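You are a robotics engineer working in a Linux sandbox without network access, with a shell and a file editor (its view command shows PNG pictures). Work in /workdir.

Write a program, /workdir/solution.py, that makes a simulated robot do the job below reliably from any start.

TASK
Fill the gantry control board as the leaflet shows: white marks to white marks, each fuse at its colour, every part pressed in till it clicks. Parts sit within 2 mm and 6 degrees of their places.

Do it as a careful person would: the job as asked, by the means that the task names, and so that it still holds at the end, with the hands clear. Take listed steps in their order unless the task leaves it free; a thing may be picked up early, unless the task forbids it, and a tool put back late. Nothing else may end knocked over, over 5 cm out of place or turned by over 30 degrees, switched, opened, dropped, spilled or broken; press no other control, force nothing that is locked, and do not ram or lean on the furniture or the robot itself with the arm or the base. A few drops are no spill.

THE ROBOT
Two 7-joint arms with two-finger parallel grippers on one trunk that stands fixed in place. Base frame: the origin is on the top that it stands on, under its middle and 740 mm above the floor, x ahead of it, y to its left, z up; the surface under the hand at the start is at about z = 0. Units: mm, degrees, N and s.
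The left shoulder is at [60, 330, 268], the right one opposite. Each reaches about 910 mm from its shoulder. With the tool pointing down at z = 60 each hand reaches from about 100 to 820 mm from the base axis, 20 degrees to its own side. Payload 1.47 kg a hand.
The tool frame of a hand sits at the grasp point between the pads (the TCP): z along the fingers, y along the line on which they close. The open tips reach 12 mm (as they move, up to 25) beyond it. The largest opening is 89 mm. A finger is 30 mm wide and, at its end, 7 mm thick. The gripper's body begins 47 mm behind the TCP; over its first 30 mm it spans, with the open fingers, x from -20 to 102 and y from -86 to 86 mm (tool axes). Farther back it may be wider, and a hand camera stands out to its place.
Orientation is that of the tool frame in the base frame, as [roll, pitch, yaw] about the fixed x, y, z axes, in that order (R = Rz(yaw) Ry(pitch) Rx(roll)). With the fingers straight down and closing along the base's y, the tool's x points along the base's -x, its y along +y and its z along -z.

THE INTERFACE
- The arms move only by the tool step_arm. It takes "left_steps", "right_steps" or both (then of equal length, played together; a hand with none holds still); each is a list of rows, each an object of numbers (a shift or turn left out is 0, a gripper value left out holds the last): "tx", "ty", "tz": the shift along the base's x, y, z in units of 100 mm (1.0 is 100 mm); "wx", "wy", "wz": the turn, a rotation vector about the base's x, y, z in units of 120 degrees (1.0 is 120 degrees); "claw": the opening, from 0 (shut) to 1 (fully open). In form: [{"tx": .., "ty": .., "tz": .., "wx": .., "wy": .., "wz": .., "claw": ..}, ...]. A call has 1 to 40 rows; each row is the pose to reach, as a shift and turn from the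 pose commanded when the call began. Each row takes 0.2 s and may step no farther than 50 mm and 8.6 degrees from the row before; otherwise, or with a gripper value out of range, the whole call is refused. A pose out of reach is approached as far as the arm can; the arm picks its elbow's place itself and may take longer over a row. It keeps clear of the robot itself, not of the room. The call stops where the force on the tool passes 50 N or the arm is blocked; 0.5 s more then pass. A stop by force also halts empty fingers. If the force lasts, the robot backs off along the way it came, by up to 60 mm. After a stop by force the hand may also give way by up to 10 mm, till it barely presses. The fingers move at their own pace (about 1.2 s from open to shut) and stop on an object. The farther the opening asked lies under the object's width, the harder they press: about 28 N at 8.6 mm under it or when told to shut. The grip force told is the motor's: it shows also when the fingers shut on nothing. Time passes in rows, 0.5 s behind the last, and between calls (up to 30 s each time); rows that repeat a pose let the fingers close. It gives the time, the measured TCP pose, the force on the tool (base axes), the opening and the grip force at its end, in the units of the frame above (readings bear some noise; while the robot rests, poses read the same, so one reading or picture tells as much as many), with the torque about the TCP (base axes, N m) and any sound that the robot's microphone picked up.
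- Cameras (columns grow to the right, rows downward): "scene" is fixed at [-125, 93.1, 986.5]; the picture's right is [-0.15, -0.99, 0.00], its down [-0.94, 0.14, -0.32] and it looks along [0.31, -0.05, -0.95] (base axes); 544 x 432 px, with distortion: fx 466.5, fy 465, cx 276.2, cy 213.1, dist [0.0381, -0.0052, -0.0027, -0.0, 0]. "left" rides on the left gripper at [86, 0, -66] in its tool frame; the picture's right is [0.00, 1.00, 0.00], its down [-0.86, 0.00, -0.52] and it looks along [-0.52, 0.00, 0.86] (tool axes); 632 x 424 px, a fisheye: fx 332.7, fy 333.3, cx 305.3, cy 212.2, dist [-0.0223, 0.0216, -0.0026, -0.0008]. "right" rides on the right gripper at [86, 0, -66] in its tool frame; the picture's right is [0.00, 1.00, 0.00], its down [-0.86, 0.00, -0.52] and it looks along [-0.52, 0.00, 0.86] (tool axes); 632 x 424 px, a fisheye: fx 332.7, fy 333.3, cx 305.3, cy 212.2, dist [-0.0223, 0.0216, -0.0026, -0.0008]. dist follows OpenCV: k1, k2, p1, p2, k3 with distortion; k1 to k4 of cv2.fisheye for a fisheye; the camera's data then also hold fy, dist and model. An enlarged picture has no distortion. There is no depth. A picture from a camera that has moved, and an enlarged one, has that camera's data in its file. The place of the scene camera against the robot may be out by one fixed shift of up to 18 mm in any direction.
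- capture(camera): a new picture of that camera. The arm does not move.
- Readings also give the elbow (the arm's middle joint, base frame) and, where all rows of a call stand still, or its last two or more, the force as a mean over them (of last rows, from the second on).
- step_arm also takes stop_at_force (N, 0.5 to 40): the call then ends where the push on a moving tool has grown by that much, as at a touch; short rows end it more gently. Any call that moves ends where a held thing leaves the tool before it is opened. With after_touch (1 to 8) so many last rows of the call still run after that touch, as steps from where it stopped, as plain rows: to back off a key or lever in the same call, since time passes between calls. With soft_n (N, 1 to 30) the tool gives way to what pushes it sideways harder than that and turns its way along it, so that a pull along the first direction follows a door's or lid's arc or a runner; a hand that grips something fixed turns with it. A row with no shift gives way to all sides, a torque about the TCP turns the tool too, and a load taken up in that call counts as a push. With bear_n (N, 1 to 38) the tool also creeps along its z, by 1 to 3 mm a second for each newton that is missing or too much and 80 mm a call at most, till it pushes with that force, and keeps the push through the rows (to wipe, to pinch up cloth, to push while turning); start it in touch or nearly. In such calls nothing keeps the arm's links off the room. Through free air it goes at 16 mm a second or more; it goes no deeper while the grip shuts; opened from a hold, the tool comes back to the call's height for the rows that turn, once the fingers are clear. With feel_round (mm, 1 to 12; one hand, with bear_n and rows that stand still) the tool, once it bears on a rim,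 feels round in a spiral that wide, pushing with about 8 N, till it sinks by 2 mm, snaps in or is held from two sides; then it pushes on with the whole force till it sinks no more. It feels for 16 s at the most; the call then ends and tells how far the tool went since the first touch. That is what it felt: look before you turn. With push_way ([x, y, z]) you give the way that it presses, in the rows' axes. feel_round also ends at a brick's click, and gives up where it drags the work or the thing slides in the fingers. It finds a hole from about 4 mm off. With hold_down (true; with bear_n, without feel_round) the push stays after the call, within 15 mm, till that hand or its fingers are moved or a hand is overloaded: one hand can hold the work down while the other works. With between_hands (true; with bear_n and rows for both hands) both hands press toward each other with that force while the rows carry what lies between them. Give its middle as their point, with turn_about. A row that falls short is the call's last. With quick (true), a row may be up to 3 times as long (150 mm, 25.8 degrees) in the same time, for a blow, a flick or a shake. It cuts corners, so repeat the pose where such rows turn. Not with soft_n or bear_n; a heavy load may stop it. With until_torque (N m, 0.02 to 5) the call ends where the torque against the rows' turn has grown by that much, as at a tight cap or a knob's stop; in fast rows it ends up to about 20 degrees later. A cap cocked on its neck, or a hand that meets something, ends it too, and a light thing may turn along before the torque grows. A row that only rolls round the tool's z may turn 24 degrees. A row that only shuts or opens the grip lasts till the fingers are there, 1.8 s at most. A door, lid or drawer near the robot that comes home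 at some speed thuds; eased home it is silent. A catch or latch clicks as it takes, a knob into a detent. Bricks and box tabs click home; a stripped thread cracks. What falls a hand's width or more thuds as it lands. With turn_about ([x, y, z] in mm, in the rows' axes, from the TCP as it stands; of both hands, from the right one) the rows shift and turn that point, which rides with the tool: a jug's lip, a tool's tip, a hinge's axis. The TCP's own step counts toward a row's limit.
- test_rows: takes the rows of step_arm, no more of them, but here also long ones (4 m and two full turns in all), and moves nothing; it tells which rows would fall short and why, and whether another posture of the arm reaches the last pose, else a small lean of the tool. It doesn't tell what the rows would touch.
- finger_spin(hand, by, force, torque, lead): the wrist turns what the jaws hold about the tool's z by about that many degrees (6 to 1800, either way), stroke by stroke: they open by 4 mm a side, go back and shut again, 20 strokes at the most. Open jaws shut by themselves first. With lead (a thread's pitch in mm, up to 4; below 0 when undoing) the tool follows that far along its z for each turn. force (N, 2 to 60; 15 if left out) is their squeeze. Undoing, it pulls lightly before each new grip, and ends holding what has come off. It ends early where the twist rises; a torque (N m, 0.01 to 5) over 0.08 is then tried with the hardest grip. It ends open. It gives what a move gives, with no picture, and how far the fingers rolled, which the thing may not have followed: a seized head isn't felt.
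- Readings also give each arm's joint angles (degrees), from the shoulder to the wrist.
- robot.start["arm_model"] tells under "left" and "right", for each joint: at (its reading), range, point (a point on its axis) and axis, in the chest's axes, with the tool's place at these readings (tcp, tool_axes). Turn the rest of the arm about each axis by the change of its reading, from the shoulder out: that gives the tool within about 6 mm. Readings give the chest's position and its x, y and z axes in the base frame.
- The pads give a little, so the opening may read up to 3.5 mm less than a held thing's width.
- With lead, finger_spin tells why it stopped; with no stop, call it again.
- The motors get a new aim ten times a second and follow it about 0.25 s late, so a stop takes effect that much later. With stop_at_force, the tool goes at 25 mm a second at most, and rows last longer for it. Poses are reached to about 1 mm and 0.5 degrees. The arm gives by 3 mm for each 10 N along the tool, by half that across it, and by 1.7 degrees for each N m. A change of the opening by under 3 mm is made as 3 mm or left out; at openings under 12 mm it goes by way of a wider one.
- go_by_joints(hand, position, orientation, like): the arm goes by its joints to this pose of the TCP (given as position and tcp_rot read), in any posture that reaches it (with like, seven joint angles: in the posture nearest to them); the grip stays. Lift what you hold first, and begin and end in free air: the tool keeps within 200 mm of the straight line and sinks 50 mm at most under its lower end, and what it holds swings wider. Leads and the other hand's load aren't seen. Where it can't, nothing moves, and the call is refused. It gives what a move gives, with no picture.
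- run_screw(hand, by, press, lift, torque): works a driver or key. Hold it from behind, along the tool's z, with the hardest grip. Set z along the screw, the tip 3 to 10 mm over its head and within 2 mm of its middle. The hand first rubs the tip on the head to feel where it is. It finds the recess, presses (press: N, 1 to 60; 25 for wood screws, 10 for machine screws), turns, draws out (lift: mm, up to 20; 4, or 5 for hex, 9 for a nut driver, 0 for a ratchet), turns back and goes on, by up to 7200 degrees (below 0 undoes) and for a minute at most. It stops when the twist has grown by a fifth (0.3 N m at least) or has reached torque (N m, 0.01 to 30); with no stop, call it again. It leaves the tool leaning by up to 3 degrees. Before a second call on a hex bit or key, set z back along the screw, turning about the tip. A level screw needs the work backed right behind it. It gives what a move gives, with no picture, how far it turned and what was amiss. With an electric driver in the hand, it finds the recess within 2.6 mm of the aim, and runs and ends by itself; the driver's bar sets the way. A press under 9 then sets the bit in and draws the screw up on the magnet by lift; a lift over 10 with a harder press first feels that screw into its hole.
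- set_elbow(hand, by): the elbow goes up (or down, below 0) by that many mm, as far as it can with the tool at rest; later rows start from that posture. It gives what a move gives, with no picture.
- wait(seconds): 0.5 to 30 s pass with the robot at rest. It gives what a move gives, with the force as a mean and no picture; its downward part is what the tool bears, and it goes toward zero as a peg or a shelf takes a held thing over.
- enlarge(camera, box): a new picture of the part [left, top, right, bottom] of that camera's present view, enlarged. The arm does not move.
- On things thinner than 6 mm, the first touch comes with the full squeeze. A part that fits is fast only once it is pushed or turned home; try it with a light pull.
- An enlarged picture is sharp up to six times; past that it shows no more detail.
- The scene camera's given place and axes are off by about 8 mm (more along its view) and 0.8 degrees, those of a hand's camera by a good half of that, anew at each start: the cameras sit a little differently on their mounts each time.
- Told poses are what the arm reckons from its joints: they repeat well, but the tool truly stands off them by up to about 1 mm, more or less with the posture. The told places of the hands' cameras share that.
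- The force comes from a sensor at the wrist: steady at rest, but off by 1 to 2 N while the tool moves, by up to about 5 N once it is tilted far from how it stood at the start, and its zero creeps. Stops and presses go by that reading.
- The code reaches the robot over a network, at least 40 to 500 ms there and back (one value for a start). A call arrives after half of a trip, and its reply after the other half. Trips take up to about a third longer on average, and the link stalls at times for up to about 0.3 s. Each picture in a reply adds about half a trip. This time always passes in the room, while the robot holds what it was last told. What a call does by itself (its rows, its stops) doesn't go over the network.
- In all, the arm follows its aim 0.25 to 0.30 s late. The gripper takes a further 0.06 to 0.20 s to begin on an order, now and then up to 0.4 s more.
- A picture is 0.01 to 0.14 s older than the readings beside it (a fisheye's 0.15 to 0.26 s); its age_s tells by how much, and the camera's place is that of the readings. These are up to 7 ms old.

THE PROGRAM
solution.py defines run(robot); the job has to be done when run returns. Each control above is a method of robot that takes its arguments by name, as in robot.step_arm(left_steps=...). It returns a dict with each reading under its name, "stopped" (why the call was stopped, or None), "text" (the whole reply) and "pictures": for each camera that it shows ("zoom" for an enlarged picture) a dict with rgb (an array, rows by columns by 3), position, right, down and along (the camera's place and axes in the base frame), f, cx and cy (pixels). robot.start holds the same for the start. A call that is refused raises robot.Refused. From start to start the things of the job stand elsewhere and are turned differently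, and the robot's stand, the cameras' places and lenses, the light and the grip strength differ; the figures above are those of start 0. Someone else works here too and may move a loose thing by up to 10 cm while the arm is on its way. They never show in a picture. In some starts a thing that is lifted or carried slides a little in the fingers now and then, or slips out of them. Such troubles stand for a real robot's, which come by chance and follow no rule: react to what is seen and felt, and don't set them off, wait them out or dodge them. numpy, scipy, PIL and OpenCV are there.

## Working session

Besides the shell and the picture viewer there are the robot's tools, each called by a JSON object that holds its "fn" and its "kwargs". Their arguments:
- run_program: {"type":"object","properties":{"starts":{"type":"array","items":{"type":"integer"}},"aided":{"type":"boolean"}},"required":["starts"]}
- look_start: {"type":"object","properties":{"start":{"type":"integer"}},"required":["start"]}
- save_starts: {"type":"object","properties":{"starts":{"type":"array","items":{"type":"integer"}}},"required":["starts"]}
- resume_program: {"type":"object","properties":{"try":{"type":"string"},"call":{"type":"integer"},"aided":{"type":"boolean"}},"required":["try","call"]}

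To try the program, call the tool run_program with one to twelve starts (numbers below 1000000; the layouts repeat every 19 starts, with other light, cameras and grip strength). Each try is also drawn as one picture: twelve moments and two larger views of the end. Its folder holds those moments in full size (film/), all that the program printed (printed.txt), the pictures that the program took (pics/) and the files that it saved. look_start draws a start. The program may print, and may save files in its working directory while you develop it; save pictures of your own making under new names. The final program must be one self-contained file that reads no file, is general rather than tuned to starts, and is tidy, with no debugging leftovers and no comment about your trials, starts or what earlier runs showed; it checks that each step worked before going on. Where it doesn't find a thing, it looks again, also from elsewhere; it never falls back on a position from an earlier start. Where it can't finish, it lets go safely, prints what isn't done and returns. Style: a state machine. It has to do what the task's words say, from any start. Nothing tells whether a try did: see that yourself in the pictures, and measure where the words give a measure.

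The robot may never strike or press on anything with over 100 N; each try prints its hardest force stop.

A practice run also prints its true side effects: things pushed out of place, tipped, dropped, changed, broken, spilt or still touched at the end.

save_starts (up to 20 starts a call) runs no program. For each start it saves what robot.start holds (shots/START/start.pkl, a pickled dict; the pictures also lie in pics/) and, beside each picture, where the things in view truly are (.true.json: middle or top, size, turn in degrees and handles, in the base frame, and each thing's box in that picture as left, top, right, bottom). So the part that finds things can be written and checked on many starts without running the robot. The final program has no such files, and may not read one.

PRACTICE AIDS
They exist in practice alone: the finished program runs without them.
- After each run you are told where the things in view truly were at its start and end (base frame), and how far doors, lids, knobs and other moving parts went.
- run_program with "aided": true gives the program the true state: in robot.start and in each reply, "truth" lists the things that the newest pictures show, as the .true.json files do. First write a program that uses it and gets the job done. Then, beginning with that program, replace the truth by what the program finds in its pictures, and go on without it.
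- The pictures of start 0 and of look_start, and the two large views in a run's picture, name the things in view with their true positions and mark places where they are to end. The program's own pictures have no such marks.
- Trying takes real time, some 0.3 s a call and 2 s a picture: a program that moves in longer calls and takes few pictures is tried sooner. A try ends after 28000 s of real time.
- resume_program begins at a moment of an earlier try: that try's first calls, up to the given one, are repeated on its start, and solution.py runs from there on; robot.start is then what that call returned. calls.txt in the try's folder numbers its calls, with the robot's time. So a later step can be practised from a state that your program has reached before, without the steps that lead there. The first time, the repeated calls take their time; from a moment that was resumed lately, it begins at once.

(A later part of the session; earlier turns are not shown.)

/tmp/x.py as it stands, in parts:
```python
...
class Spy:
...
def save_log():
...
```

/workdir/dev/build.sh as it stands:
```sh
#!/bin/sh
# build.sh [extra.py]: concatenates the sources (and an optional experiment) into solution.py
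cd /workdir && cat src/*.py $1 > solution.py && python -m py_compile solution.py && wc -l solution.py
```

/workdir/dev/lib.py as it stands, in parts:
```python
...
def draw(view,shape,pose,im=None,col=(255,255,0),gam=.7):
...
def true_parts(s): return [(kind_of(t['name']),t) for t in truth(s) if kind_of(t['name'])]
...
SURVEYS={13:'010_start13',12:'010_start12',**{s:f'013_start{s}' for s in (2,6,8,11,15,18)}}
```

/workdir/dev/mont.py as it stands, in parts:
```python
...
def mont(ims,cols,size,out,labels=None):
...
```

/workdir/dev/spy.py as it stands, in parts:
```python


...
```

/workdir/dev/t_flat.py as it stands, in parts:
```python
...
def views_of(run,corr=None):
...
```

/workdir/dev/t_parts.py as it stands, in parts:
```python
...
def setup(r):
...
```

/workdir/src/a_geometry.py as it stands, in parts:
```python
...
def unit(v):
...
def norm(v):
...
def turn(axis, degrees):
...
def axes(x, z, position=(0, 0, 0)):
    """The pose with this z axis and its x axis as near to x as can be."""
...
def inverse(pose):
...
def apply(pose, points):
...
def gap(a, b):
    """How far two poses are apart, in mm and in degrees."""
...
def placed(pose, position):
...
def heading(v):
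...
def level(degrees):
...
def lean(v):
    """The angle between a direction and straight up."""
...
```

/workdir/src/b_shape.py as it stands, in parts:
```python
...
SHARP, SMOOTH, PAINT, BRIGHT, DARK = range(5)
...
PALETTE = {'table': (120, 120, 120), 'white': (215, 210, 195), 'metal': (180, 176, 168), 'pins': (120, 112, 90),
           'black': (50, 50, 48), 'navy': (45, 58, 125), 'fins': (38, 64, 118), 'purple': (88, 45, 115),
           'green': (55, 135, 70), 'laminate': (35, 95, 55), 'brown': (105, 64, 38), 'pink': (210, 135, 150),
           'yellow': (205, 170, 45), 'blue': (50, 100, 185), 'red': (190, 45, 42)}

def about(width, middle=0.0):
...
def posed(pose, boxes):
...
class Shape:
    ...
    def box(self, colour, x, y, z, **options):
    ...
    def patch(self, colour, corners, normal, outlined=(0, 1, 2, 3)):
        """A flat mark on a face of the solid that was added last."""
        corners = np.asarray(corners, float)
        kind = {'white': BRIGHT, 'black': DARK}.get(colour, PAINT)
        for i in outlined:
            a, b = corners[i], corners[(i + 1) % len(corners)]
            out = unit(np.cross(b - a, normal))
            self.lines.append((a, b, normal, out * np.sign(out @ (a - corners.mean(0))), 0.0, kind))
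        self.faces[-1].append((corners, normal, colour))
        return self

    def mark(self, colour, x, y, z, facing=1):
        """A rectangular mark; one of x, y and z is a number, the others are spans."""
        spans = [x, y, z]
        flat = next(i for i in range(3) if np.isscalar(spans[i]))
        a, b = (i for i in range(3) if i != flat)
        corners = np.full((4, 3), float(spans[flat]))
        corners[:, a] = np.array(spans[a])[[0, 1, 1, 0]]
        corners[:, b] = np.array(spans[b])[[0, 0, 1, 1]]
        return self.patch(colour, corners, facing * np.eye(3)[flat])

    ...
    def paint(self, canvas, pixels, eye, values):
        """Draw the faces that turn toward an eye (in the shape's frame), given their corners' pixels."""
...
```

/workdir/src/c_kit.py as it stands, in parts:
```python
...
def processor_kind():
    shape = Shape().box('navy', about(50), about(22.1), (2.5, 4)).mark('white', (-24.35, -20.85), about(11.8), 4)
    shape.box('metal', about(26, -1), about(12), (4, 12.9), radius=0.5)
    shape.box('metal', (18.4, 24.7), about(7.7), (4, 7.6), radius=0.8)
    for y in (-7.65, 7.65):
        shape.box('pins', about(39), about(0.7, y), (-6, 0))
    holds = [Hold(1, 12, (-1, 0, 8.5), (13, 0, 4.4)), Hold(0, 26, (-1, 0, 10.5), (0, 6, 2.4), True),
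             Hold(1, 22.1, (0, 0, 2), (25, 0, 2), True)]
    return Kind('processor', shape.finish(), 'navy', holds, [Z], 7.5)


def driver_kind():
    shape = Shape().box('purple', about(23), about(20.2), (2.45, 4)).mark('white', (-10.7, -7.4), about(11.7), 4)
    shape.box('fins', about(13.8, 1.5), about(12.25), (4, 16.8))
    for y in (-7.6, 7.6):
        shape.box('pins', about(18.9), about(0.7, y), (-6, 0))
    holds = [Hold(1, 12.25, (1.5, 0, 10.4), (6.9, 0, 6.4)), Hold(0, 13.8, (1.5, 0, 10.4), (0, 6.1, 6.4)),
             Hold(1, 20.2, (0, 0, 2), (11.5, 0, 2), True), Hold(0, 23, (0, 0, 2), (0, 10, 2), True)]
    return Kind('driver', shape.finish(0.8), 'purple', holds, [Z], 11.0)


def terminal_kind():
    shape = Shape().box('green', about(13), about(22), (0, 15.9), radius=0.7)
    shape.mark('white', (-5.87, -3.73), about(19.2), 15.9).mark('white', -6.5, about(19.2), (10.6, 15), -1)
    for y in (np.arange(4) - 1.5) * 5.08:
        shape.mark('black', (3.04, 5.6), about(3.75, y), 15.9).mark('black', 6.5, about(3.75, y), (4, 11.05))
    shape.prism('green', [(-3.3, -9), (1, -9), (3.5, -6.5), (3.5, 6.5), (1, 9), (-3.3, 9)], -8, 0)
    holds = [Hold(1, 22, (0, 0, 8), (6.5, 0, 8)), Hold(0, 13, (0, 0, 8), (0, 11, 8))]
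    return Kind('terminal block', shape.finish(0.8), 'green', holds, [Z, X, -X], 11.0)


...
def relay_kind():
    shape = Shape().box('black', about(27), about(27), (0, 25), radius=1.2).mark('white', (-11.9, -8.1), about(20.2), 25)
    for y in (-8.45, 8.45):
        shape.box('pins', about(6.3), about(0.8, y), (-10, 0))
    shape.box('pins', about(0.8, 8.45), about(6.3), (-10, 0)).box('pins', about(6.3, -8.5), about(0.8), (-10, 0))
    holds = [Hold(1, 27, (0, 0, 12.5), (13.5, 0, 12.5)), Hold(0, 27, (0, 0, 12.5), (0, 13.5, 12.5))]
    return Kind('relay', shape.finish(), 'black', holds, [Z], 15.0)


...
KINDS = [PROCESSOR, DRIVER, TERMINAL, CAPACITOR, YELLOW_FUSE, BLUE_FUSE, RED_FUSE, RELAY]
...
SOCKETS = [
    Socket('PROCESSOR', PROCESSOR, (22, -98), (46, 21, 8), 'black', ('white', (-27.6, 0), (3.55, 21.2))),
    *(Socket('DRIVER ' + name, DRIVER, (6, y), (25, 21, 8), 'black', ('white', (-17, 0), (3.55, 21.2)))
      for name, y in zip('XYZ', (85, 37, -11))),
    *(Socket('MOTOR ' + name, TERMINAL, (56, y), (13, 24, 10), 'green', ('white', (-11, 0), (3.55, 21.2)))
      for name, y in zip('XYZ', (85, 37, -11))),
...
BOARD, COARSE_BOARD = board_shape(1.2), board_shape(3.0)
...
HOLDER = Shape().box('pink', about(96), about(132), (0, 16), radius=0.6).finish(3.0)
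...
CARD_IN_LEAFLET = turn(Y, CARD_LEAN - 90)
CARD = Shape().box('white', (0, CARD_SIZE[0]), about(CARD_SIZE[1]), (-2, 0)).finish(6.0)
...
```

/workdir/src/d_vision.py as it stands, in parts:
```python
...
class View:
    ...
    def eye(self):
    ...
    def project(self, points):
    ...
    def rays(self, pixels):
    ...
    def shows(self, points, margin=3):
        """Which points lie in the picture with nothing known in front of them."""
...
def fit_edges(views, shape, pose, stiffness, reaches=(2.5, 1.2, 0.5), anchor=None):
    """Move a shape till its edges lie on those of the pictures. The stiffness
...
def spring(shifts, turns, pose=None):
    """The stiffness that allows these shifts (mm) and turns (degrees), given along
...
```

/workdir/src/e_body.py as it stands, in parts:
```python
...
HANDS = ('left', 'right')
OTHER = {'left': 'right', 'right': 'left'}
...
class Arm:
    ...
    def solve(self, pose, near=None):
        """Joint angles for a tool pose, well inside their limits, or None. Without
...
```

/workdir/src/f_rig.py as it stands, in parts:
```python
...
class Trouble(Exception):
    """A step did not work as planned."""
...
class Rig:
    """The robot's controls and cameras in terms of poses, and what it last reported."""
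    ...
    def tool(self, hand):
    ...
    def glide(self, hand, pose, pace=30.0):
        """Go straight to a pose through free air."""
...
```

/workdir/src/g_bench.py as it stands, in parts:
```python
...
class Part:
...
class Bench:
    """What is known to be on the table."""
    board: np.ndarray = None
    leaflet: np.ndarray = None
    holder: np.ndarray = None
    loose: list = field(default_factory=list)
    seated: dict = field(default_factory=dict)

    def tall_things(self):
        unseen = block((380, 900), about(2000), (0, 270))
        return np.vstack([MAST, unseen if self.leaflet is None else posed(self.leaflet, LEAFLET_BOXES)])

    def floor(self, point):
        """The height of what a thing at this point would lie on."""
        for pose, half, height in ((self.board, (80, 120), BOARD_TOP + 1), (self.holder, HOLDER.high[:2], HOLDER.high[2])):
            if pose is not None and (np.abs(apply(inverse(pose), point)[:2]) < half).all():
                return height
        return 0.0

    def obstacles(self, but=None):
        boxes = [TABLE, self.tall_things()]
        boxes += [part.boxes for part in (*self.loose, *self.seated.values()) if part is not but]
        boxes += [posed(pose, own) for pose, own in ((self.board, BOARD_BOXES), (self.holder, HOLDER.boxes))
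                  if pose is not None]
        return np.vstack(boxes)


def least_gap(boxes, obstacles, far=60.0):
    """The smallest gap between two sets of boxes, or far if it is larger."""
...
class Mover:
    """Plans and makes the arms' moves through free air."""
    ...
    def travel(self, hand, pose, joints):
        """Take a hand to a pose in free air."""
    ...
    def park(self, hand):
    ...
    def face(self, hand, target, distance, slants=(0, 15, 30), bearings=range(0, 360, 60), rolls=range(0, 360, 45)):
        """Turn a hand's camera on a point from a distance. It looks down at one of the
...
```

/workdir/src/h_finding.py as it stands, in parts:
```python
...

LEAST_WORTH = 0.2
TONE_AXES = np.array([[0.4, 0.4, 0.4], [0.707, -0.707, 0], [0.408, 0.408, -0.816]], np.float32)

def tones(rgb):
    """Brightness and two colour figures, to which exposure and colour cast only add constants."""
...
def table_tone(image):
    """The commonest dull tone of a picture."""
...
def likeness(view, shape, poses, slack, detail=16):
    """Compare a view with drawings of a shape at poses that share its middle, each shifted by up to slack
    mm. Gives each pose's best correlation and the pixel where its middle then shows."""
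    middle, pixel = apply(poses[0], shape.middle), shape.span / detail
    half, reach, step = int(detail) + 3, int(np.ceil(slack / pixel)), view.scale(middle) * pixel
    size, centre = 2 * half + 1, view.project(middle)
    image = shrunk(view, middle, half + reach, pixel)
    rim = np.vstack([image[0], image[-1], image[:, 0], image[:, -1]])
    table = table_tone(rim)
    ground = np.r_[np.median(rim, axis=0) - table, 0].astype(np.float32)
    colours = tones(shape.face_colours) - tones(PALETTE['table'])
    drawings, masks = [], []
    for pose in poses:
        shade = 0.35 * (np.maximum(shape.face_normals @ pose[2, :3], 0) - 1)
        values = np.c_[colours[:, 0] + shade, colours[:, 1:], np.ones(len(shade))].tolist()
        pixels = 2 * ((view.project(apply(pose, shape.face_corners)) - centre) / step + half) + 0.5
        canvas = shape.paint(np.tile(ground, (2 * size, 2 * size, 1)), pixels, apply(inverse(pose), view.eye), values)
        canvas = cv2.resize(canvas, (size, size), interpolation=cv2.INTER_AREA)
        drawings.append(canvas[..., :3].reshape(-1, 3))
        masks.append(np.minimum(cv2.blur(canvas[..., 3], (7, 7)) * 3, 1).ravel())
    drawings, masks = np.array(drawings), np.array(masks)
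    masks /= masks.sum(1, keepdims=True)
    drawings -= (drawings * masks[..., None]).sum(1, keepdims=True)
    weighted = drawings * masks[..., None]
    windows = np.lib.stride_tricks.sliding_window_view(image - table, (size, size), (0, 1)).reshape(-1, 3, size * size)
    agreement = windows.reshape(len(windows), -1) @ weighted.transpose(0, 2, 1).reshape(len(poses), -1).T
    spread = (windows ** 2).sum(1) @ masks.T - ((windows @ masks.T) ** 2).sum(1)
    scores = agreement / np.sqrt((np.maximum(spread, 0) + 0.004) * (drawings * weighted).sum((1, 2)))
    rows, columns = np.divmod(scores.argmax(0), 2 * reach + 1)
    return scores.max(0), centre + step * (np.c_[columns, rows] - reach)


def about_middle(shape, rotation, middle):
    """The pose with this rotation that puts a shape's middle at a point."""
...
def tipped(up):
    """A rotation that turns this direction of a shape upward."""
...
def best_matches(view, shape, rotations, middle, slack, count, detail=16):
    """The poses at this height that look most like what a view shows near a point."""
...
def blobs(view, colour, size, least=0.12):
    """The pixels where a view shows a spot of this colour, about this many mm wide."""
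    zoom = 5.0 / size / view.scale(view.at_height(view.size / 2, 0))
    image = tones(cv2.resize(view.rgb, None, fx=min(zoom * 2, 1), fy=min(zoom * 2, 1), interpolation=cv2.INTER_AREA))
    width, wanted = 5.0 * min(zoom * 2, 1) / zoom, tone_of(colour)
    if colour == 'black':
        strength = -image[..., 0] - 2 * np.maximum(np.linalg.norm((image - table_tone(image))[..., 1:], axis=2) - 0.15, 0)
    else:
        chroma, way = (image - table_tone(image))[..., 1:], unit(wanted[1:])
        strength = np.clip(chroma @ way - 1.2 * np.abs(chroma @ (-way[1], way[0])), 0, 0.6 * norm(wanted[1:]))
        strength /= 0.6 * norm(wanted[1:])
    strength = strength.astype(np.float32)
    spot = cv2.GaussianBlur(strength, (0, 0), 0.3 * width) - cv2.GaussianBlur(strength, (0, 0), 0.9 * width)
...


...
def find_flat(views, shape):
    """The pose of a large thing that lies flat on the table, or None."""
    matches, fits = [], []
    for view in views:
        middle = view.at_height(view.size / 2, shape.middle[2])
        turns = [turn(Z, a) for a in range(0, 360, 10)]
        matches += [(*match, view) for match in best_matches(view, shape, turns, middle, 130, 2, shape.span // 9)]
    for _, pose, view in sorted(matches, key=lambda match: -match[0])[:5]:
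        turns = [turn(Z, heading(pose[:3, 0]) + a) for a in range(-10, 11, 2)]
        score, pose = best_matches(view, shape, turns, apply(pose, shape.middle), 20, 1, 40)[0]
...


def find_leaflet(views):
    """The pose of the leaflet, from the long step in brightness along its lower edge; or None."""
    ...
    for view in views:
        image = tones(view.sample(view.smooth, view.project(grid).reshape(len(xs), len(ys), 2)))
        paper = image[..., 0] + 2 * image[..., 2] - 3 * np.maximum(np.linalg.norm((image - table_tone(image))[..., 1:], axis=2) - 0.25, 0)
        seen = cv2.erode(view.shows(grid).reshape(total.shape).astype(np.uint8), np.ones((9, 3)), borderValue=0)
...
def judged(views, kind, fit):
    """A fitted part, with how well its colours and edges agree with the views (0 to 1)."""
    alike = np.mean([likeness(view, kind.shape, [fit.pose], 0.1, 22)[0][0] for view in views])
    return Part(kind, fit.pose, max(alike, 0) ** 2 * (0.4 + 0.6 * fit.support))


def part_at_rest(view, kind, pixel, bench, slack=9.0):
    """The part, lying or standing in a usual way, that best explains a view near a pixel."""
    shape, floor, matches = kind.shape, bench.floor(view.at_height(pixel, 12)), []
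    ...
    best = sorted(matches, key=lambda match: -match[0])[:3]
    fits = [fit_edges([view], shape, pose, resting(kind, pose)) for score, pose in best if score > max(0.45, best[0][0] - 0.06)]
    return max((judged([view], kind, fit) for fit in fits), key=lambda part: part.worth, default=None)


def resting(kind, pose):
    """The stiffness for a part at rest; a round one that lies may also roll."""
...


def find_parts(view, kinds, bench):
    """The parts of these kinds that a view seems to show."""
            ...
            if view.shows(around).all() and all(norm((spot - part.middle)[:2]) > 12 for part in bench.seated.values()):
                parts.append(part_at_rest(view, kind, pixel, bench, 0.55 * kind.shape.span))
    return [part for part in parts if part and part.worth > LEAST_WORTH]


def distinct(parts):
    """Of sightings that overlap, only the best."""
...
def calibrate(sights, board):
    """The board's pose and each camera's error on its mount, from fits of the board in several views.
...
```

View /workdir/viz/a.png

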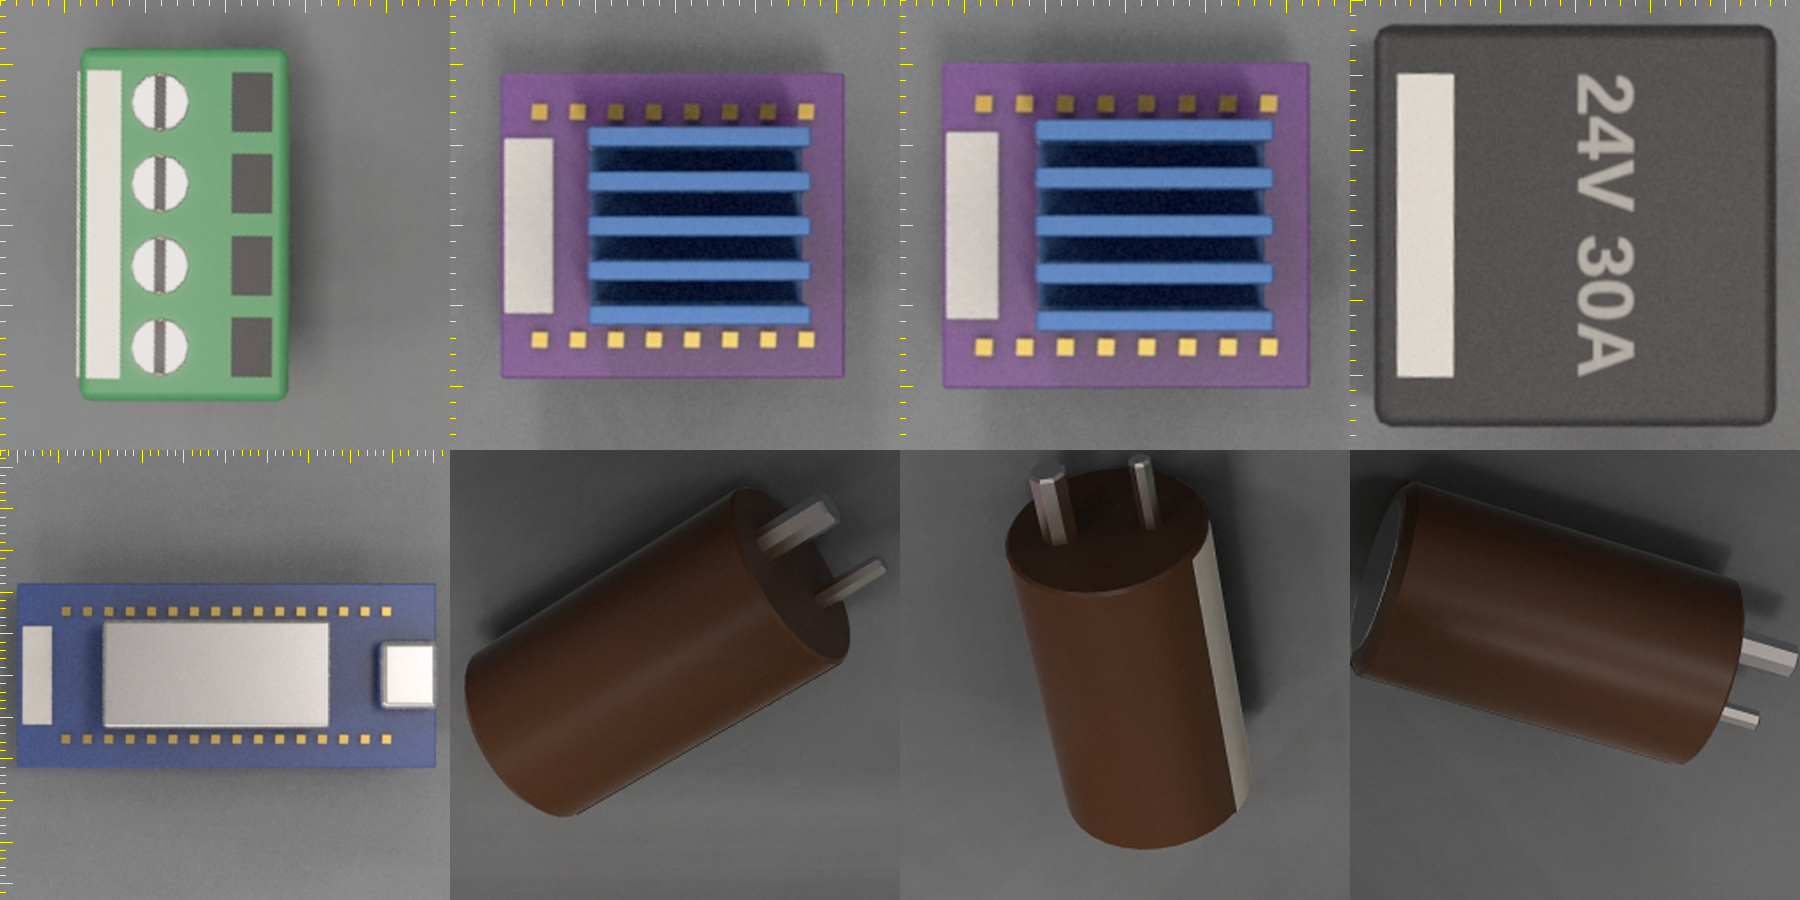

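```bash
cd /workdir; python - <<'E'
p='src/b_shape.py'; s=open(p).read()
s=s.replace("def mark(self, colour, x, y, z, facing=1):","def mark(self, colour, x, y, z, facing=1, **options):").replace("facing * np.eye(3)[flat])","facing * np.eye(3)[flat], **options)")
s=s.replace("'fins': (38, 64, 118)","'shadow': (14, 24, 56)").replace("'red': (190, 45, 42)}","'red': (190, 45, 42), 'print': (95, 94, 90)}")
s=s.replace("kind = {'white': BRIGHT, 'black': DARK}.get(colour, PAINT)","kind = {'white': BRIGHT, 'black': DARK, 'shadow': DARK}.get(colour, PAINT)")
open(p,'w').write(s)
p='src/c_kit.py'; s=open(p).read()
s=s.replace("""    shape.box('fins', about(13.8, 1.5), about(12.25), (4, 16.8))
""","""    for y in (-7.6, 7.6):
        shape.mark('pins', about(18.9), about(1, y), 4, outlined=())
    shape.box('blue', about(13.8, 1.5), about(12.25), (4, 16.8))
    for y in (np.arange(4) - 1.5) * 2.77:
        shape.mark('shadow', about(13.8, 1.5), about(1.6, y), 16.8, outlined=(0, 2))
        for side in (-1, 1):
            shape.mark('shadow', 1.5 + 6.9 * side, about(1.6, y), (7, 16.8), side, outlined=())
""")
s=s.replace("""    shape.box('metal', about(26, -1)""","""    for y in (-7.65, 7.65):
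        shape.mark('pins', about(39), about(1, y), 4, outlined=())
    shape.box('metal', about(26, -1)""")
s=s.replace("""(4, 11.05))
""","""(4, 11.05))
        shape.patch('white', [1.72 * level(a) + (-1.5, y, 15.9) for a in range(0, 360, 45)], Z, outlined=range(8))
""")
s=s.replace("""about(20.2), 25)
""","""about(20.2), 25)
    shape.mark('print', (0, 4), about(20), 25, outlined=())
""")
open(p,'w').write(s)
p='src/h_finding.py'; s=open(p).read()
a=s.index("    ground = np.r_["); b=s.index("    drawings, masks = np.array(drawings)")
s=s[:a]+'''    ground = np.exp(np.linalg.solve(TONE_AXES, np.median(rim, axis=0) - table + tones(PALETTE['table']))) - 10
    blank = np.tile(np.r_[np.maximum(ground, 0), 0].astype(np.float32), (2 * size, 2 * size, 1))
    drawings, masks = [], []
    for pose in poses:
        shade = 0.7 + 0.3 * np.maximum(shape.face_normals @ pose[2, :3], -0.5)
        values = np.c_[shape.face_colours * shade[:, None], np.ones(len(shade))].tolist()
        pixels = 4 * ((view.project(apply(pose, shape.face_corners)) - centre) / step + half) + 1.5
        canvas = shape.paint(blank.copy(), pixels, apply(inverse(pose), view.eye), values)
        canvas = cv2.GaussianBlur(cv2.resize(canvas, (size, size), interpolation=cv2.INTER_AREA), (3, 3), 0.55)
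        drawings.append(tones(canvas[..., :3]).reshape(-1, 3))
        masks.append(np.minimum(cv2.blur(canvas[..., 3], (7, 7)) * 3, 1).ravel())
'''.replace("(2 * size, 2 * size, 1)","(4 * size, 4 * size, 1)")+s[b:]
s=s.replace("""    fits = [fit_edges([view], shape, pose, resting(kind, pose)) for score, pose in best if score > max(0.45, best[0][0] - 0.06)]
""","""    fits = []
    for score, pose in best:
        if score > max(0.5, best[0][0] - 0.08):
            rotations = [turn(Z, a) @ placed(pose, (0, 0, 0)) for a in range(-9, 10, 3)]
            pose = best_matches(view, shape, rotations, apply(pose, shape.middle), 1.5, 1, 28)[0][1]
            fits.append(fit_edges([view], shape, pose, resting(kind, pose), (1.4, 0.8, 0.5)))
""")
s=s.replace("""    return Part(kind, fit.pose, max(alike, 0) ** 2 * (0.4 + 0.6 * fit.support))""","""    part = Part(kind, fit.pose, max(alike, 0) ** 3 * (0.3 + 0.7 * fit.support))
    part.dbg = (alike, fit.support)
    return part""")
open(p,'w').write(s)
E
cat > dev/t_parts2.py <<'E'
from t_parts import *
import lib; lib.LEAST_WORTH=.1
import collections
T=collections.defaultdict(list);F=collections.defaultdict(list); ims=[];lab=[]
for s,r in SURVEYS.items():
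    V=views_of(r); _,bench,n=setup(r); tp=true_parts(s)
    for v in V: v.blockers.append((CARD,bench.leaflet@CARD_IN_LEAFLET))
    best={}
    for v in V:
        for p in find_parts(v,KINDS,bench):
            p.view=v; m=[i for i,(k,t) in enumerate(tp) if k is p.kind and norm((p.middle-t['centre'])[:2])<17]
            if m:
                if m[0] not in best or p.worth>best[m[0]].worth: best[m[0]]=p
            elif all(norm((p.middle-t['centre'])[:2])>22 for k,t in tp): F[p.kind.name].append((p.worth,*p.dbg,s,p))
    for i,(k,t) in enumerate(tp):
        p=best.get(i); T[k.name].append((p.worth,*p.dbg,s,p) if p else (0,0,0,s,None))
def show(e,tag):
    p=e[4]
    if p: ims.append(cv2.getRectSubPix(draw(p.view,p.kind.shape,p.pose,col=(255,255,255))//2+p.view.rgb//2,(90,90),tuple(p.view.project(p.middle).tolist()))); lab.append(f"{e[3]} {tag} {e[0]:.2f}")
f=lambda e:f"{e[0]:.2f}({e[1]:.2f},{e[2]:.2f})s{e[3]}"
for k in KINDS:
    t=sorted(T[k.name],key=lambda e:e[0]); g=sorted(F[k.name],key=lambda e:-e[0])
    print(k.name[:6],'true',*map(f,t[:3]),'med',f(t[len(t)//2]),'| false',*map(f,g[:3]))
    for e in t[:3]: show(e,'T')
    for e in g[:2]: show(e,'F')
mont(ims,10,150,'/workdir/viz/a.png',lab)
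E
cd dev; time python t_parts2.py
```

```text
proces true 0.36(0.75,0.76)s2 0.42(0.80,0.75)s6 0.44(0.81,0.74)s12 med 0.47(0.84,0.69)s15 | false
driver true 0.00(0.00,0.00)s11 0.27(0.70,0.68)s6 0.37(0.80,0.63)s11 med 0.46(0.85,0.65)s12 | false
termin true 0.14(0.66,0.27)s12 0.24(0.71,0.52)s11 0.27(0.71,0.64)s2 med 0.38(0.81,0.58)s8 | false 0.18(0.73,0.24)s18 0.18(0.70,0.32)s18 0.17(0.72,0.22)s11
capaci true 0.14(0.62,0.38)s15 0.22(0.67,0.63)s11 0.25(0.75,0.41)s2 med 0.27(0.76,0.47)s18 | false 0.18(0.65,0.49)s2 0.16(0.64,0.42)s15
yellow true 0.00(0.00,0.00)s11 0.24(0.67,0.70)s15 0.36(0.80,0.60)s13 med 0.49(0.85,0.73)s12 | false 0.22(0.75,0.32)s18 0.22(0.75,0.32)s18 0.22(0.75,0.29)s18
blue f true 0.11(0.54,0.56)s15 0.27(0.71,0.63)s2 0.28(0.69,0.79)s11 med 0.30(0.78,0.46)s18 | false
red fu true 0.28(0.75,0.50)s6 0.40(0.83,0.56)s12 0.50(0.85,0.73)s8 med 0.60(0.92,0.68)s13 | false 0.19(0.72,0.27)s8 0.17(0.71,0.26)s8 0.17(0.70,0.25)s18
relay true 0.45(0.79,0.87)s6 0.50(0.82,0.89)s8 0.53(0.84,0.83)s18 med 0.63(0.90,0.80)s2 | false 0.13(0.60,0.40)s2 0.12(0.60,0.38)s15 0.12(0.59,0.40)s12
real	1m56.302s
user	3m48.550s
sys	0m0.899s
```

View /workdir/viz/a.png

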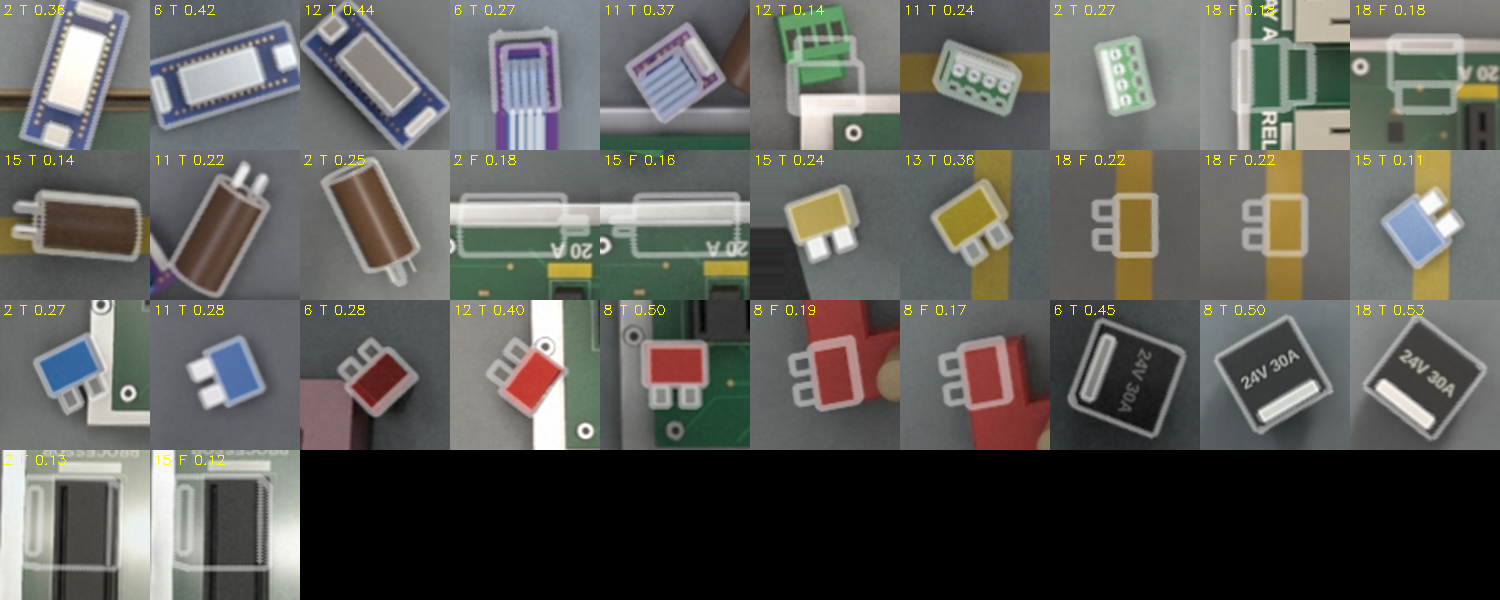

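```bash
cd /workdir; python - <<'E'
p='src/h_finding.py'; s=open(p).read()
s=s.replace("TONE_AXES = np.array([[0.4, 0.4, 0.4]","TONE_AXES = np.array([[0.3, 0.3, 0.3]")
s=s.replace("strength = -image[..., 0] - 2 *","strength = -1.3 * image[..., 0] - 2 *")
s=s.replace("paper = image[..., 0] + 2 * image[..., 2] - 3 * np.maximum(np.linalg.norm((image - table_tone(image))[..., 1:], axis=2) - 0.25, 0)",
"""colourful = np.maximum(np.linalg.norm((image - table_tone(image))[..., 1:], axis=2) - 0.25, 0)
        paper = 1.3 * image[..., 0] + 2 * image[..., 2] - 3 * colourful""")
s=s.replace("""    spread = (windows ** 2).sum(1) @ masks.T - ((windows @ masks.T) ** 2).sum(1)
    scores = agreement / np.sqrt((np.maximum(spread, 0) + 0.004) * (drawings * weighted).sum((1, 2)))
""","""    seen = np.maximum((windows ** 2).sum(1) @ masks.T - ((windows @ masks.T) ** 2).sum(1), 0) + 0.002
    drawn = (drawings * weighted).sum((1, 2))
    scores = agreement / np.sqrt(np.sqrt(seen * drawn) * (seen + drawn) / 2)
""")
s=s.replace("max(alike, 0) ** 3 * (0.3 + 0.7 * fit.support))","max(alike, 0) * fit.support)")
s=s.replace("0.55 * kind.shape.span))","0.4 * kind.shape.span))").replace("LEAST_WORTH = 0.2\n","LEAST_WORTH = 0.22\n").replace("score > max(0.5, best[0][0] - 0.08)","score > max(0.42, best[0][0] - 0.08)")
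a=s.index("def resting(")
s=s[:a]+'''def meeting_point(views, pixels):
    """The point that lies nearest to the rays through a pixel of each view."""
    across = [np.eye(3) - np.outer(ray, ray) for ray in (unit(view.rays(pixel)) for view, pixel in zip(views, pixels))]
    return np.linalg.solve(sum(across), sum(matrix @ view.eye for matrix, view in zip(across, views)))


def part_anyhow(views, kind, middle):
    """The part, turned in any way, that best explains two views near a point."""
    shape, fits, tried = kind.shape, [], []
    ups = [level(137.5 * i) * np.sqrt(1 - z * z) + z * Z for i, z in enumerate(np.linspace(-0.98, 0.98, 70))]
    rotations = [turn(Z, a) @ tipped(up) for up in ups if len(kind.turns) == 1 or up[1] > -0.1 for a in range(0, 360, 20)]
    found = [likeness(view, shape, [about_middle(shape, r, middle) for r in rotations], 8, 13) for view in views]
    for i in np.argsort(-sum(scores for scores, _ in found)):
        if len(tried) < 6 and all(gap(rotations[i], other)[1] > 25 for other in tried):
            tried.append(rotations[i])
            pose = about_middle(shape, rotations[i], meeting_point(views, [pixels[i] for _, pixels in found]))
            fits.append(fit_edges(views, shape, pose, spring(4, 15), (2.5, 1.8, 1.2, 0.8, 0.5)))
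    return max((judged(views, kind, fit) for fit in fits), key=lambda part: part.worth)


def measure(views, kind, middle, bench):
    """The part near a point, from close views of it; or None."""
    guesses = [part for part in (part_at_rest(view, kind, view.project(middle), bench) for view in views) if part]
    settled = [judged(views, kind, fit_edges(views, kind.shape, part.pose, resting(kind, part.pose))) for part in guesses]
    best = max(settled, key=lambda part: part.worth, default=Part(kind, about_middle(kind.shape, np.eye(4), middle), 0.0))
    if len(views) > 1:
        askew = [judged(views, kind, fit_edges(views, kind.shape, best.pose, spring(4, 15)))]
        if best.worth < 0.6:
            askew.append(part_anyhow(views, kind, middle))
        best = max([best] + [part for part in askew if part.worth > best.worth + 0.06], key=lambda part: part.worth)
    return best if best.worth > SURE_WORTH else None


'''+s[a:]
s=s.replace("LEAST_WORTH = 0.22\n","LEAST_WORTH, SURE_WORTH = 0.22, 0.36\n")
s=s.replace('''    alike = np.mean([likeness(view, kind.shape, [fit.pose], 0.1, 22)[0][0] for view in views])
    part = Part(kind, fit.pose, max(alike, 0) * fit.support)
    part.dbg = (alike, fit.support)
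''','''    alike = np.mean([likeness(view, kind.shape, [fit.pose], 0.1, 22)[0][0] for view in views])
    support = fit.support if len(views) == 1 else np.mean(
        [fit_edges([view], kind.shape, fit.pose, spring(0.5, 0.01), (0.8,)).support for view in views])
    part = Part(kind, fit.pose, max(alike, 0) * support)
    part.dbg = (alike, support)
''')
open(p,'w').write(s)
E
cat > src/i_scout.py <<'E'


# ------------------------------------------------------------ looking round

class Scout:
    """Takes the cameras round the table and keeps the bench up to date."""

    TILES = [(hand, np.array([x, y, 0.0])) for hand, ys in (('left', (425, 210)), ('right', (-5, -220)))
             for y, way in zip(ys, (1, -1)) for x in (130, 340, 530)[::way]]

    def __init__(self, mover):
        self.mover, self.rig, self.bench = mover, mover.rig, mover.bench
        self.sights, self.mistaken, self.tours = [], [], 0

    def look(self, hand, point, radius, but=None):
        """A view that knows what stands in its way."""
        view = self.rig.look(hand, point, radius)
        if self.bench.leaflet is not None:
            view.blockers.append((CARD, self.bench.leaflet @ CARD_IN_LEAFLET))
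        view.blockers += [(part.kind.shape, part.pose) for part in self.bench.seated.values() if part is not but]
        return view

    def tour(self):
        """Views of the whole table: from straight above at first, from a new side each later time."""
        slants, bearings = ((0, 15, 30), range(0, 360, 60)) if not self.tours else (
            (22, 10), [110 * self.tours + a for a in (-40, 0, 40)])
        self.tours += 1
        views = []
        for hand, spot in self.TILES:
            try:
                self.mover.face(hand, spot, 430, slants, bearings, range(0, 360, 90))
            except Trouble:
                continue
            views.append((hand, self.look(hand, spot, 165)))
        return views

    def sight_board(self, hand, view):
        """Note where a view shows the board."""
        board, error = self.bench.board, self.rig.correction[hand]
        turns = [turn(Z, heading(board[:3, 0]) + a) for a in (-2, 0, 2)]
        pose = best_matches(view, COARSE_BOARD, turns, apply(board, BOARD.middle), 22, 1, 44)[0][1]
        fit = fit_edges([view], BOARD, pose, spring(8, 1), (5, 3, 1.5, 0.8, 0.5))
        if fit.support > 0.4:
            self.sights.append((hand, view.camera @ inverse(error), inverse(view.camera) @ fit.pose))

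    def calibrate_cameras(self):
        """Find how each camera sits on its hand, by looking at the board from all sides."""
        middle = apply(self.bench.board, BOARD.middle)
        for hand in HANDS[::-1]:
            self.mover.park(OTHER[hand])
            body, stations = self.mover.body(hand), []
            for bearing in range(0, 360, 72):
                pose = axes(level(bearing), -Z, np.r_[min(middle[0], 235), middle[1], 175] + 20 * level(bearing))
                posture = self.mover.posture(hand, pose, body)
                if posture and posture[1] < 3 and least_gap(posed(pose, body), self.bench.obstacles()) > Mover.AIR:
                    stations.append((pose, posture[0]))
            way = np.sign(self.rig.joints(hand)[6]) or 1
            for pose, joints in sorted(stations, key=lambda station: -way * station[1][6]):
                self.mover.travel(hand, pose, joints)
                self.sight_board(hand, self.look(hand, middle, 135))
            if sum(sight[0] == hand for sight in self.sights) < 3:
                raise Trouble(f'the {hand} camera does not see the board well')
        self.bench.board, self.rig.correction = calibrate(self.sights, self.bench.board)

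    def survey(self):
        """Find the board, the leaflet, the holder and the loose parts."""
        tour, errors = self.tour(), dict(self.rig.correction)
        views = [view for _, view in tour]
        if self.bench.leaflet is None:
            self.bench.board = find_flat(views, COARSE_BOARD)
            if self.bench.board is None:
                raise Trouble('the board is not in sight')
            self.bench.board[2, 3], self.sights = 0.0, []
            self.calibrate_cameras()
            for hand, view in tour:
                view.camera = view.camera @ inverse(errors[hand]) @ self.rig.correction[hand]
        leaflet = find_leaflet(views)
        if leaflet is None and self.bench.leaflet is None:
            raise Trouble('the leaflet is not in sight')
        if leaflet is not None:
            self.bench.leaflet = leaflet
            for view in views:
                view.blockers.append((CARD, leaflet @ CARD_IN_LEAFLET))
        self.bench.holder = find_flat(views, HOLDER)
        self.bench.loose, self.bench.doubtful = [], []
        self.take_stock(views)

    def take_stock(self, views):
        """Add the parts that these views show to what is known. Of each kind,
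        sightings beyond the number still missing are kept as doubtful."""
        missing = [socket.kind for socket in SOCKETS if socket not in self.bench.seated]
        seen = [part for view in views for part in find_parts(view, [kind for kind in KINDS if kind in missing], self.bench)
                if not any(part.kind is wrong.kind and norm(part.middle - wrong.middle) < 10 for wrong in self.mistaken)]
        known = [part for part in self.bench.loose + self.bench.doubtful if not self.should_show(views, part)]
        self.bench.loose, self.bench.doubtful = [], []
        for part in distinct(seen + known):
            if part.kind in missing:
                missing.remove(part.kind)
                self.bench.loose.append(part)
            else:
                self.bench.doubtful.append(part)

    @staticmethod
    def should_show(views, part):
        return any(view.shows(apply(part.pose, part.kind.shape.hull), 25).all() for view in views)

    @staticmethod
    def nearer_hand(point):
        return 'left' if point[1] > 20 else 'right'

    def search_near(self, point):
        """Look over the table round a point."""
        hand = self.nearer_hand(point)
        self.mover.face(hand, point, 380)
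        self.take_stock([self.look(hand, point, 150)])

    def inspect(self, part):
        """Measure a part from two sides. Gives None where it is not there."""
        hand, middle = self.nearer_hand(part.middle), part.middle
        self.mover.face(hand, middle, 215, (20, 10, 35))
        views = [self.look(hand, middle, 42)]
        first = heading(views[0].eye - middle)
        try:
            self.mover.face(hand, middle, 215, (30, 42), [first + a for a in (180, 135, -135, 90, -90)])
            views.append(self.look(hand, middle, 42))
        except Trouble:
            pass
        return measure(views, part.kind, middle, self.bench)
E
sed -i 's/^    loose: list = field(default_factory=list)/&\n    doubtful: list = field(default_factory=list)/' src/g_bench.py
cat > dev/x_survey.py <<'E'
def run(robot):
    robot = Spy(robot); t0=time.time()
    rig = Rig(robot); bench = Bench(); mover = Mover(rig, bench); scout = Scout(mover)
    for hand in HANDS:
        if rig.tool(hand)[2,3] < 320: rig.glide(hand, placed(rig.tool(hand), np.r_[rig.tool(hand)[:2,3], 320]))
    robot.tag = 'survey'; res = []
    try:
        scout.survey()
        for part in list(bench.loose):
            if part.kind.round or len(part.kind.turns) > 1 or part.worth < .4 or lean(part.pose[:3,2]) > 20:
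                robot.tag = ('inspect', len(res), part.kind.name, part.middle)
                try: m = scout.inspect(part)
                except Trouble as e: print(e); m = None
                res.append((part.kind.name, part.pose, part.worth, m and (m.pose, m.worth)))
    finally:
        save_log()
        pickle.dump(dict(board=bench.board, leaflet=bench.leaflet, holder=bench.holder, corr=rig.correction, sights=scout.sights, res=res,
                     loose=[(p.kind.name, p.pose, p.worth) for p in bench.loose]), open('bench.pkl', 'wb'))
    print('time', rig.reading['time'], round(time.time()-t0), len(bench.loose), [r[3] and round(float(r[3][1]),2) for r in res])
E
cat dev/spy.py dev/x_survey.py > /tmp/x.py; dev/build.sh /tmp/x.py
```

```text
1466 solution.py
```

{"fn": "run_program", "kwargs": {"starts": [6,11], "aided": true}}

```text
start 6: the program ran to its end; ended at 142 s after 99 calls; force stops 0; side effects: none; picture: runs/014_start6/film.png
truly, at the start (base frame, mm): purple stepper driver middle [276.0, 260.0, 12.0], turned 58.0 degrees; green terminal block middle [176.0, -150.0, 12.0], turned 30.0 degrees; purple stepper driver middle [377.0, 206.0, 12.0], turned -88.0 degrees; green terminal block middle [132.0, -108.0, 12.0], turned 116.0 degrees; purple stepper driver middle [302.0, 203.0, 12.0], turned 92.0 degrees; green terminal block middle [324.0, -305.0, 12.0], turned 42.0 degrees; red fuse middle [387.0, -124.0, 12.0], turned -158.0 degrees; blue fuse middle [413.0, -202.0, 3.0], turned 91.0 degrees; yellow fuse middle [412.0, -168.0, 3.0], turned -63.0 degrees; black relay middle [155.0, 27.0, 18.0], turned -21.0 degrees; black relay middle [198.0, -81.0, 18.0], turned 177.0 degrees; blue processor module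 middle [541.0, 209.0, 10.0], turned 106.0 degrees; brown capacitor middle [419.0, -38.0, 9.0], turned -120.0 degrees; control board leaflet middle [550.0, -50.0, 133.0], turned -93.0 degrees; pink parts holder middle [333.0, -192.0, 8.0], turned -91.0 degrees; white puzzle piece middle [380.0, -368.0, 16.0], turned 96.0 degrees
truly, at the end (base frame, mm): purple stepper driver middle [276.0, 260.0, 12.0], turned 58.0 degrees; green terminal block middle [176.0, -150.0, 12.0], turned 30.0 degrees; purple stepper driver middle [377.0, 206.0, 12.0], turned -88.0 degrees; green terminal block middle [132.0, -108.0, 12.0], turned 116.0 degrees; purple stepper driver middle [302.0, 203.0, 12.0], turned 92.0 degrees; green terminal block middle [324.0, -305.0, 12.0], turned 42.0 degrees; red fuse middle [387.0, -124.0, 12.0], turned -158.0 degrees; blue fuse middle [413.0, -202.0, 3.0], turned 91.0 degrees; yellow fuse middle [412.0, -168.0, 3.0], turned -63.0 degrees; black relay middle [155.0, 27.0, 18.0], turned -21.0 degrees; black relay middle [198.0, -81.0, 18.0], turned 177.0 degrees; blue processor module middle [541.0, 209.0, 10.0], turned 106.0 degrees; brown capacitor middle [419.0, -38.0, 9.0], turned -120.0 degrees; pink parts holder middle [333.0, -192.0, 8.0], turned -91.0 degrees; control board leaflet middle [550.0, -50.0, 133.0], turned -93.0 degrees; white puzzle piece middle [380.0, -368.0, 16.0], turned 96.0 degrees
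time 142.0 104 12 [0.69, 0.56, 0.54, 0.5]

start 11: the program ran to its end; ended at 145 s after 98 calls; force stops 0; side effects: none; picture: runs/014_start11/film.png
truly, at the start (base frame, mm): purple stepper driver middle [354.0, 202.0, 12.0], turned -26.0 degrees; green terminal block middle [474.0, -51.0, 12.0], turned -173.0 degrees; purple stepper driver middle [503.0, 283.0, 12.0], turned -67.0 degrees; green terminal block middle [491.0, -273.0, 12.0], turned 93.0 degrees; purple stepper driver middle [247.0, -29.0, 12.0], turned -146.0 degrees; green terminal block middle [396.0, -304.0, 12.0], turned 160.0 degrees; red fuse middle [480.0, -141.0, 3.0], turned -176.0 degrees; blue fuse middle [545.0, -214.0, 3.0], turned 23.0 degrees; yellow fuse middle [375.0, -194.0, 19.0], turned -88.0 degrees; black relay middle [179.0, 64.0, 18.0], turned 93.0 degrees; black relay middle [113.0, 258.0, 18.0], turned -75.0 degrees; blue processor module middle [223.0, 299.0, 10.0], turned 61.0 degrees; brown capacitor middle [233.0, 1.0, 9.0], turned 60.0 degrees; white puzzle piece middle [430.0, -368.0, 16.0], turned 96.0 degrees; pink parts holder middle [399.0, -185.0, 8.0], turned -88.0 degrees; pink puzzle piece middle [390.0, -475.0, 16.0], turned 176.0 degrees
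truly, at the end (base frame, mm): purple stepper driver middle [354.0, 202.0, 12.0], turned -26.0 degrees; green terminal block middle [474.0, -51.0, 12.0], turned -173.0 degrees; purple stepper driver middle [503.0, 283.0, 12.0], turned -67.0 degrees; green terminal block middle [491.0, -273.0, 12.0], turned 93.0 degrees; purple stepper driver middle [247.0, -29.0, 12.0], turned -146.0 degrees; green terminal block middle [396.0, -304.0, 12.0], turned 160.0 degrees; red fuse middle [480.0, -141.0, 3.0], turned -176.0 degrees; blue fuse middle [545.0, -214.0, 3.0], turned 23.0 degrees; yellow fuse middle [375.0, -194.0, 19.0], turned -88.0 degrees; black relay middle [179.0, 64.0, 18.0], turned 93.0 degrees; black relay middle [113.0, 258.0, 18.0], turned -75.0 degrees; blue processor module middle [223.0, 299.0, 10.0], turned 61.0 degrees; brown capacitor middle [233.0, 1.0, 9.0], turned 60.0 degrees; pink parts holder middle [399.0, -185.0, 8.0], turned -88.0 degrees; green puzzle piece middle [295.0, -368.0, 16.0], turned -8.0 degrees; white puzzle piece middle [430.0, -368.0, 16.0], turned 96.0 degrees
time 145.1 104 13 [0.67, 0.54, 0.49, 0.56]
```

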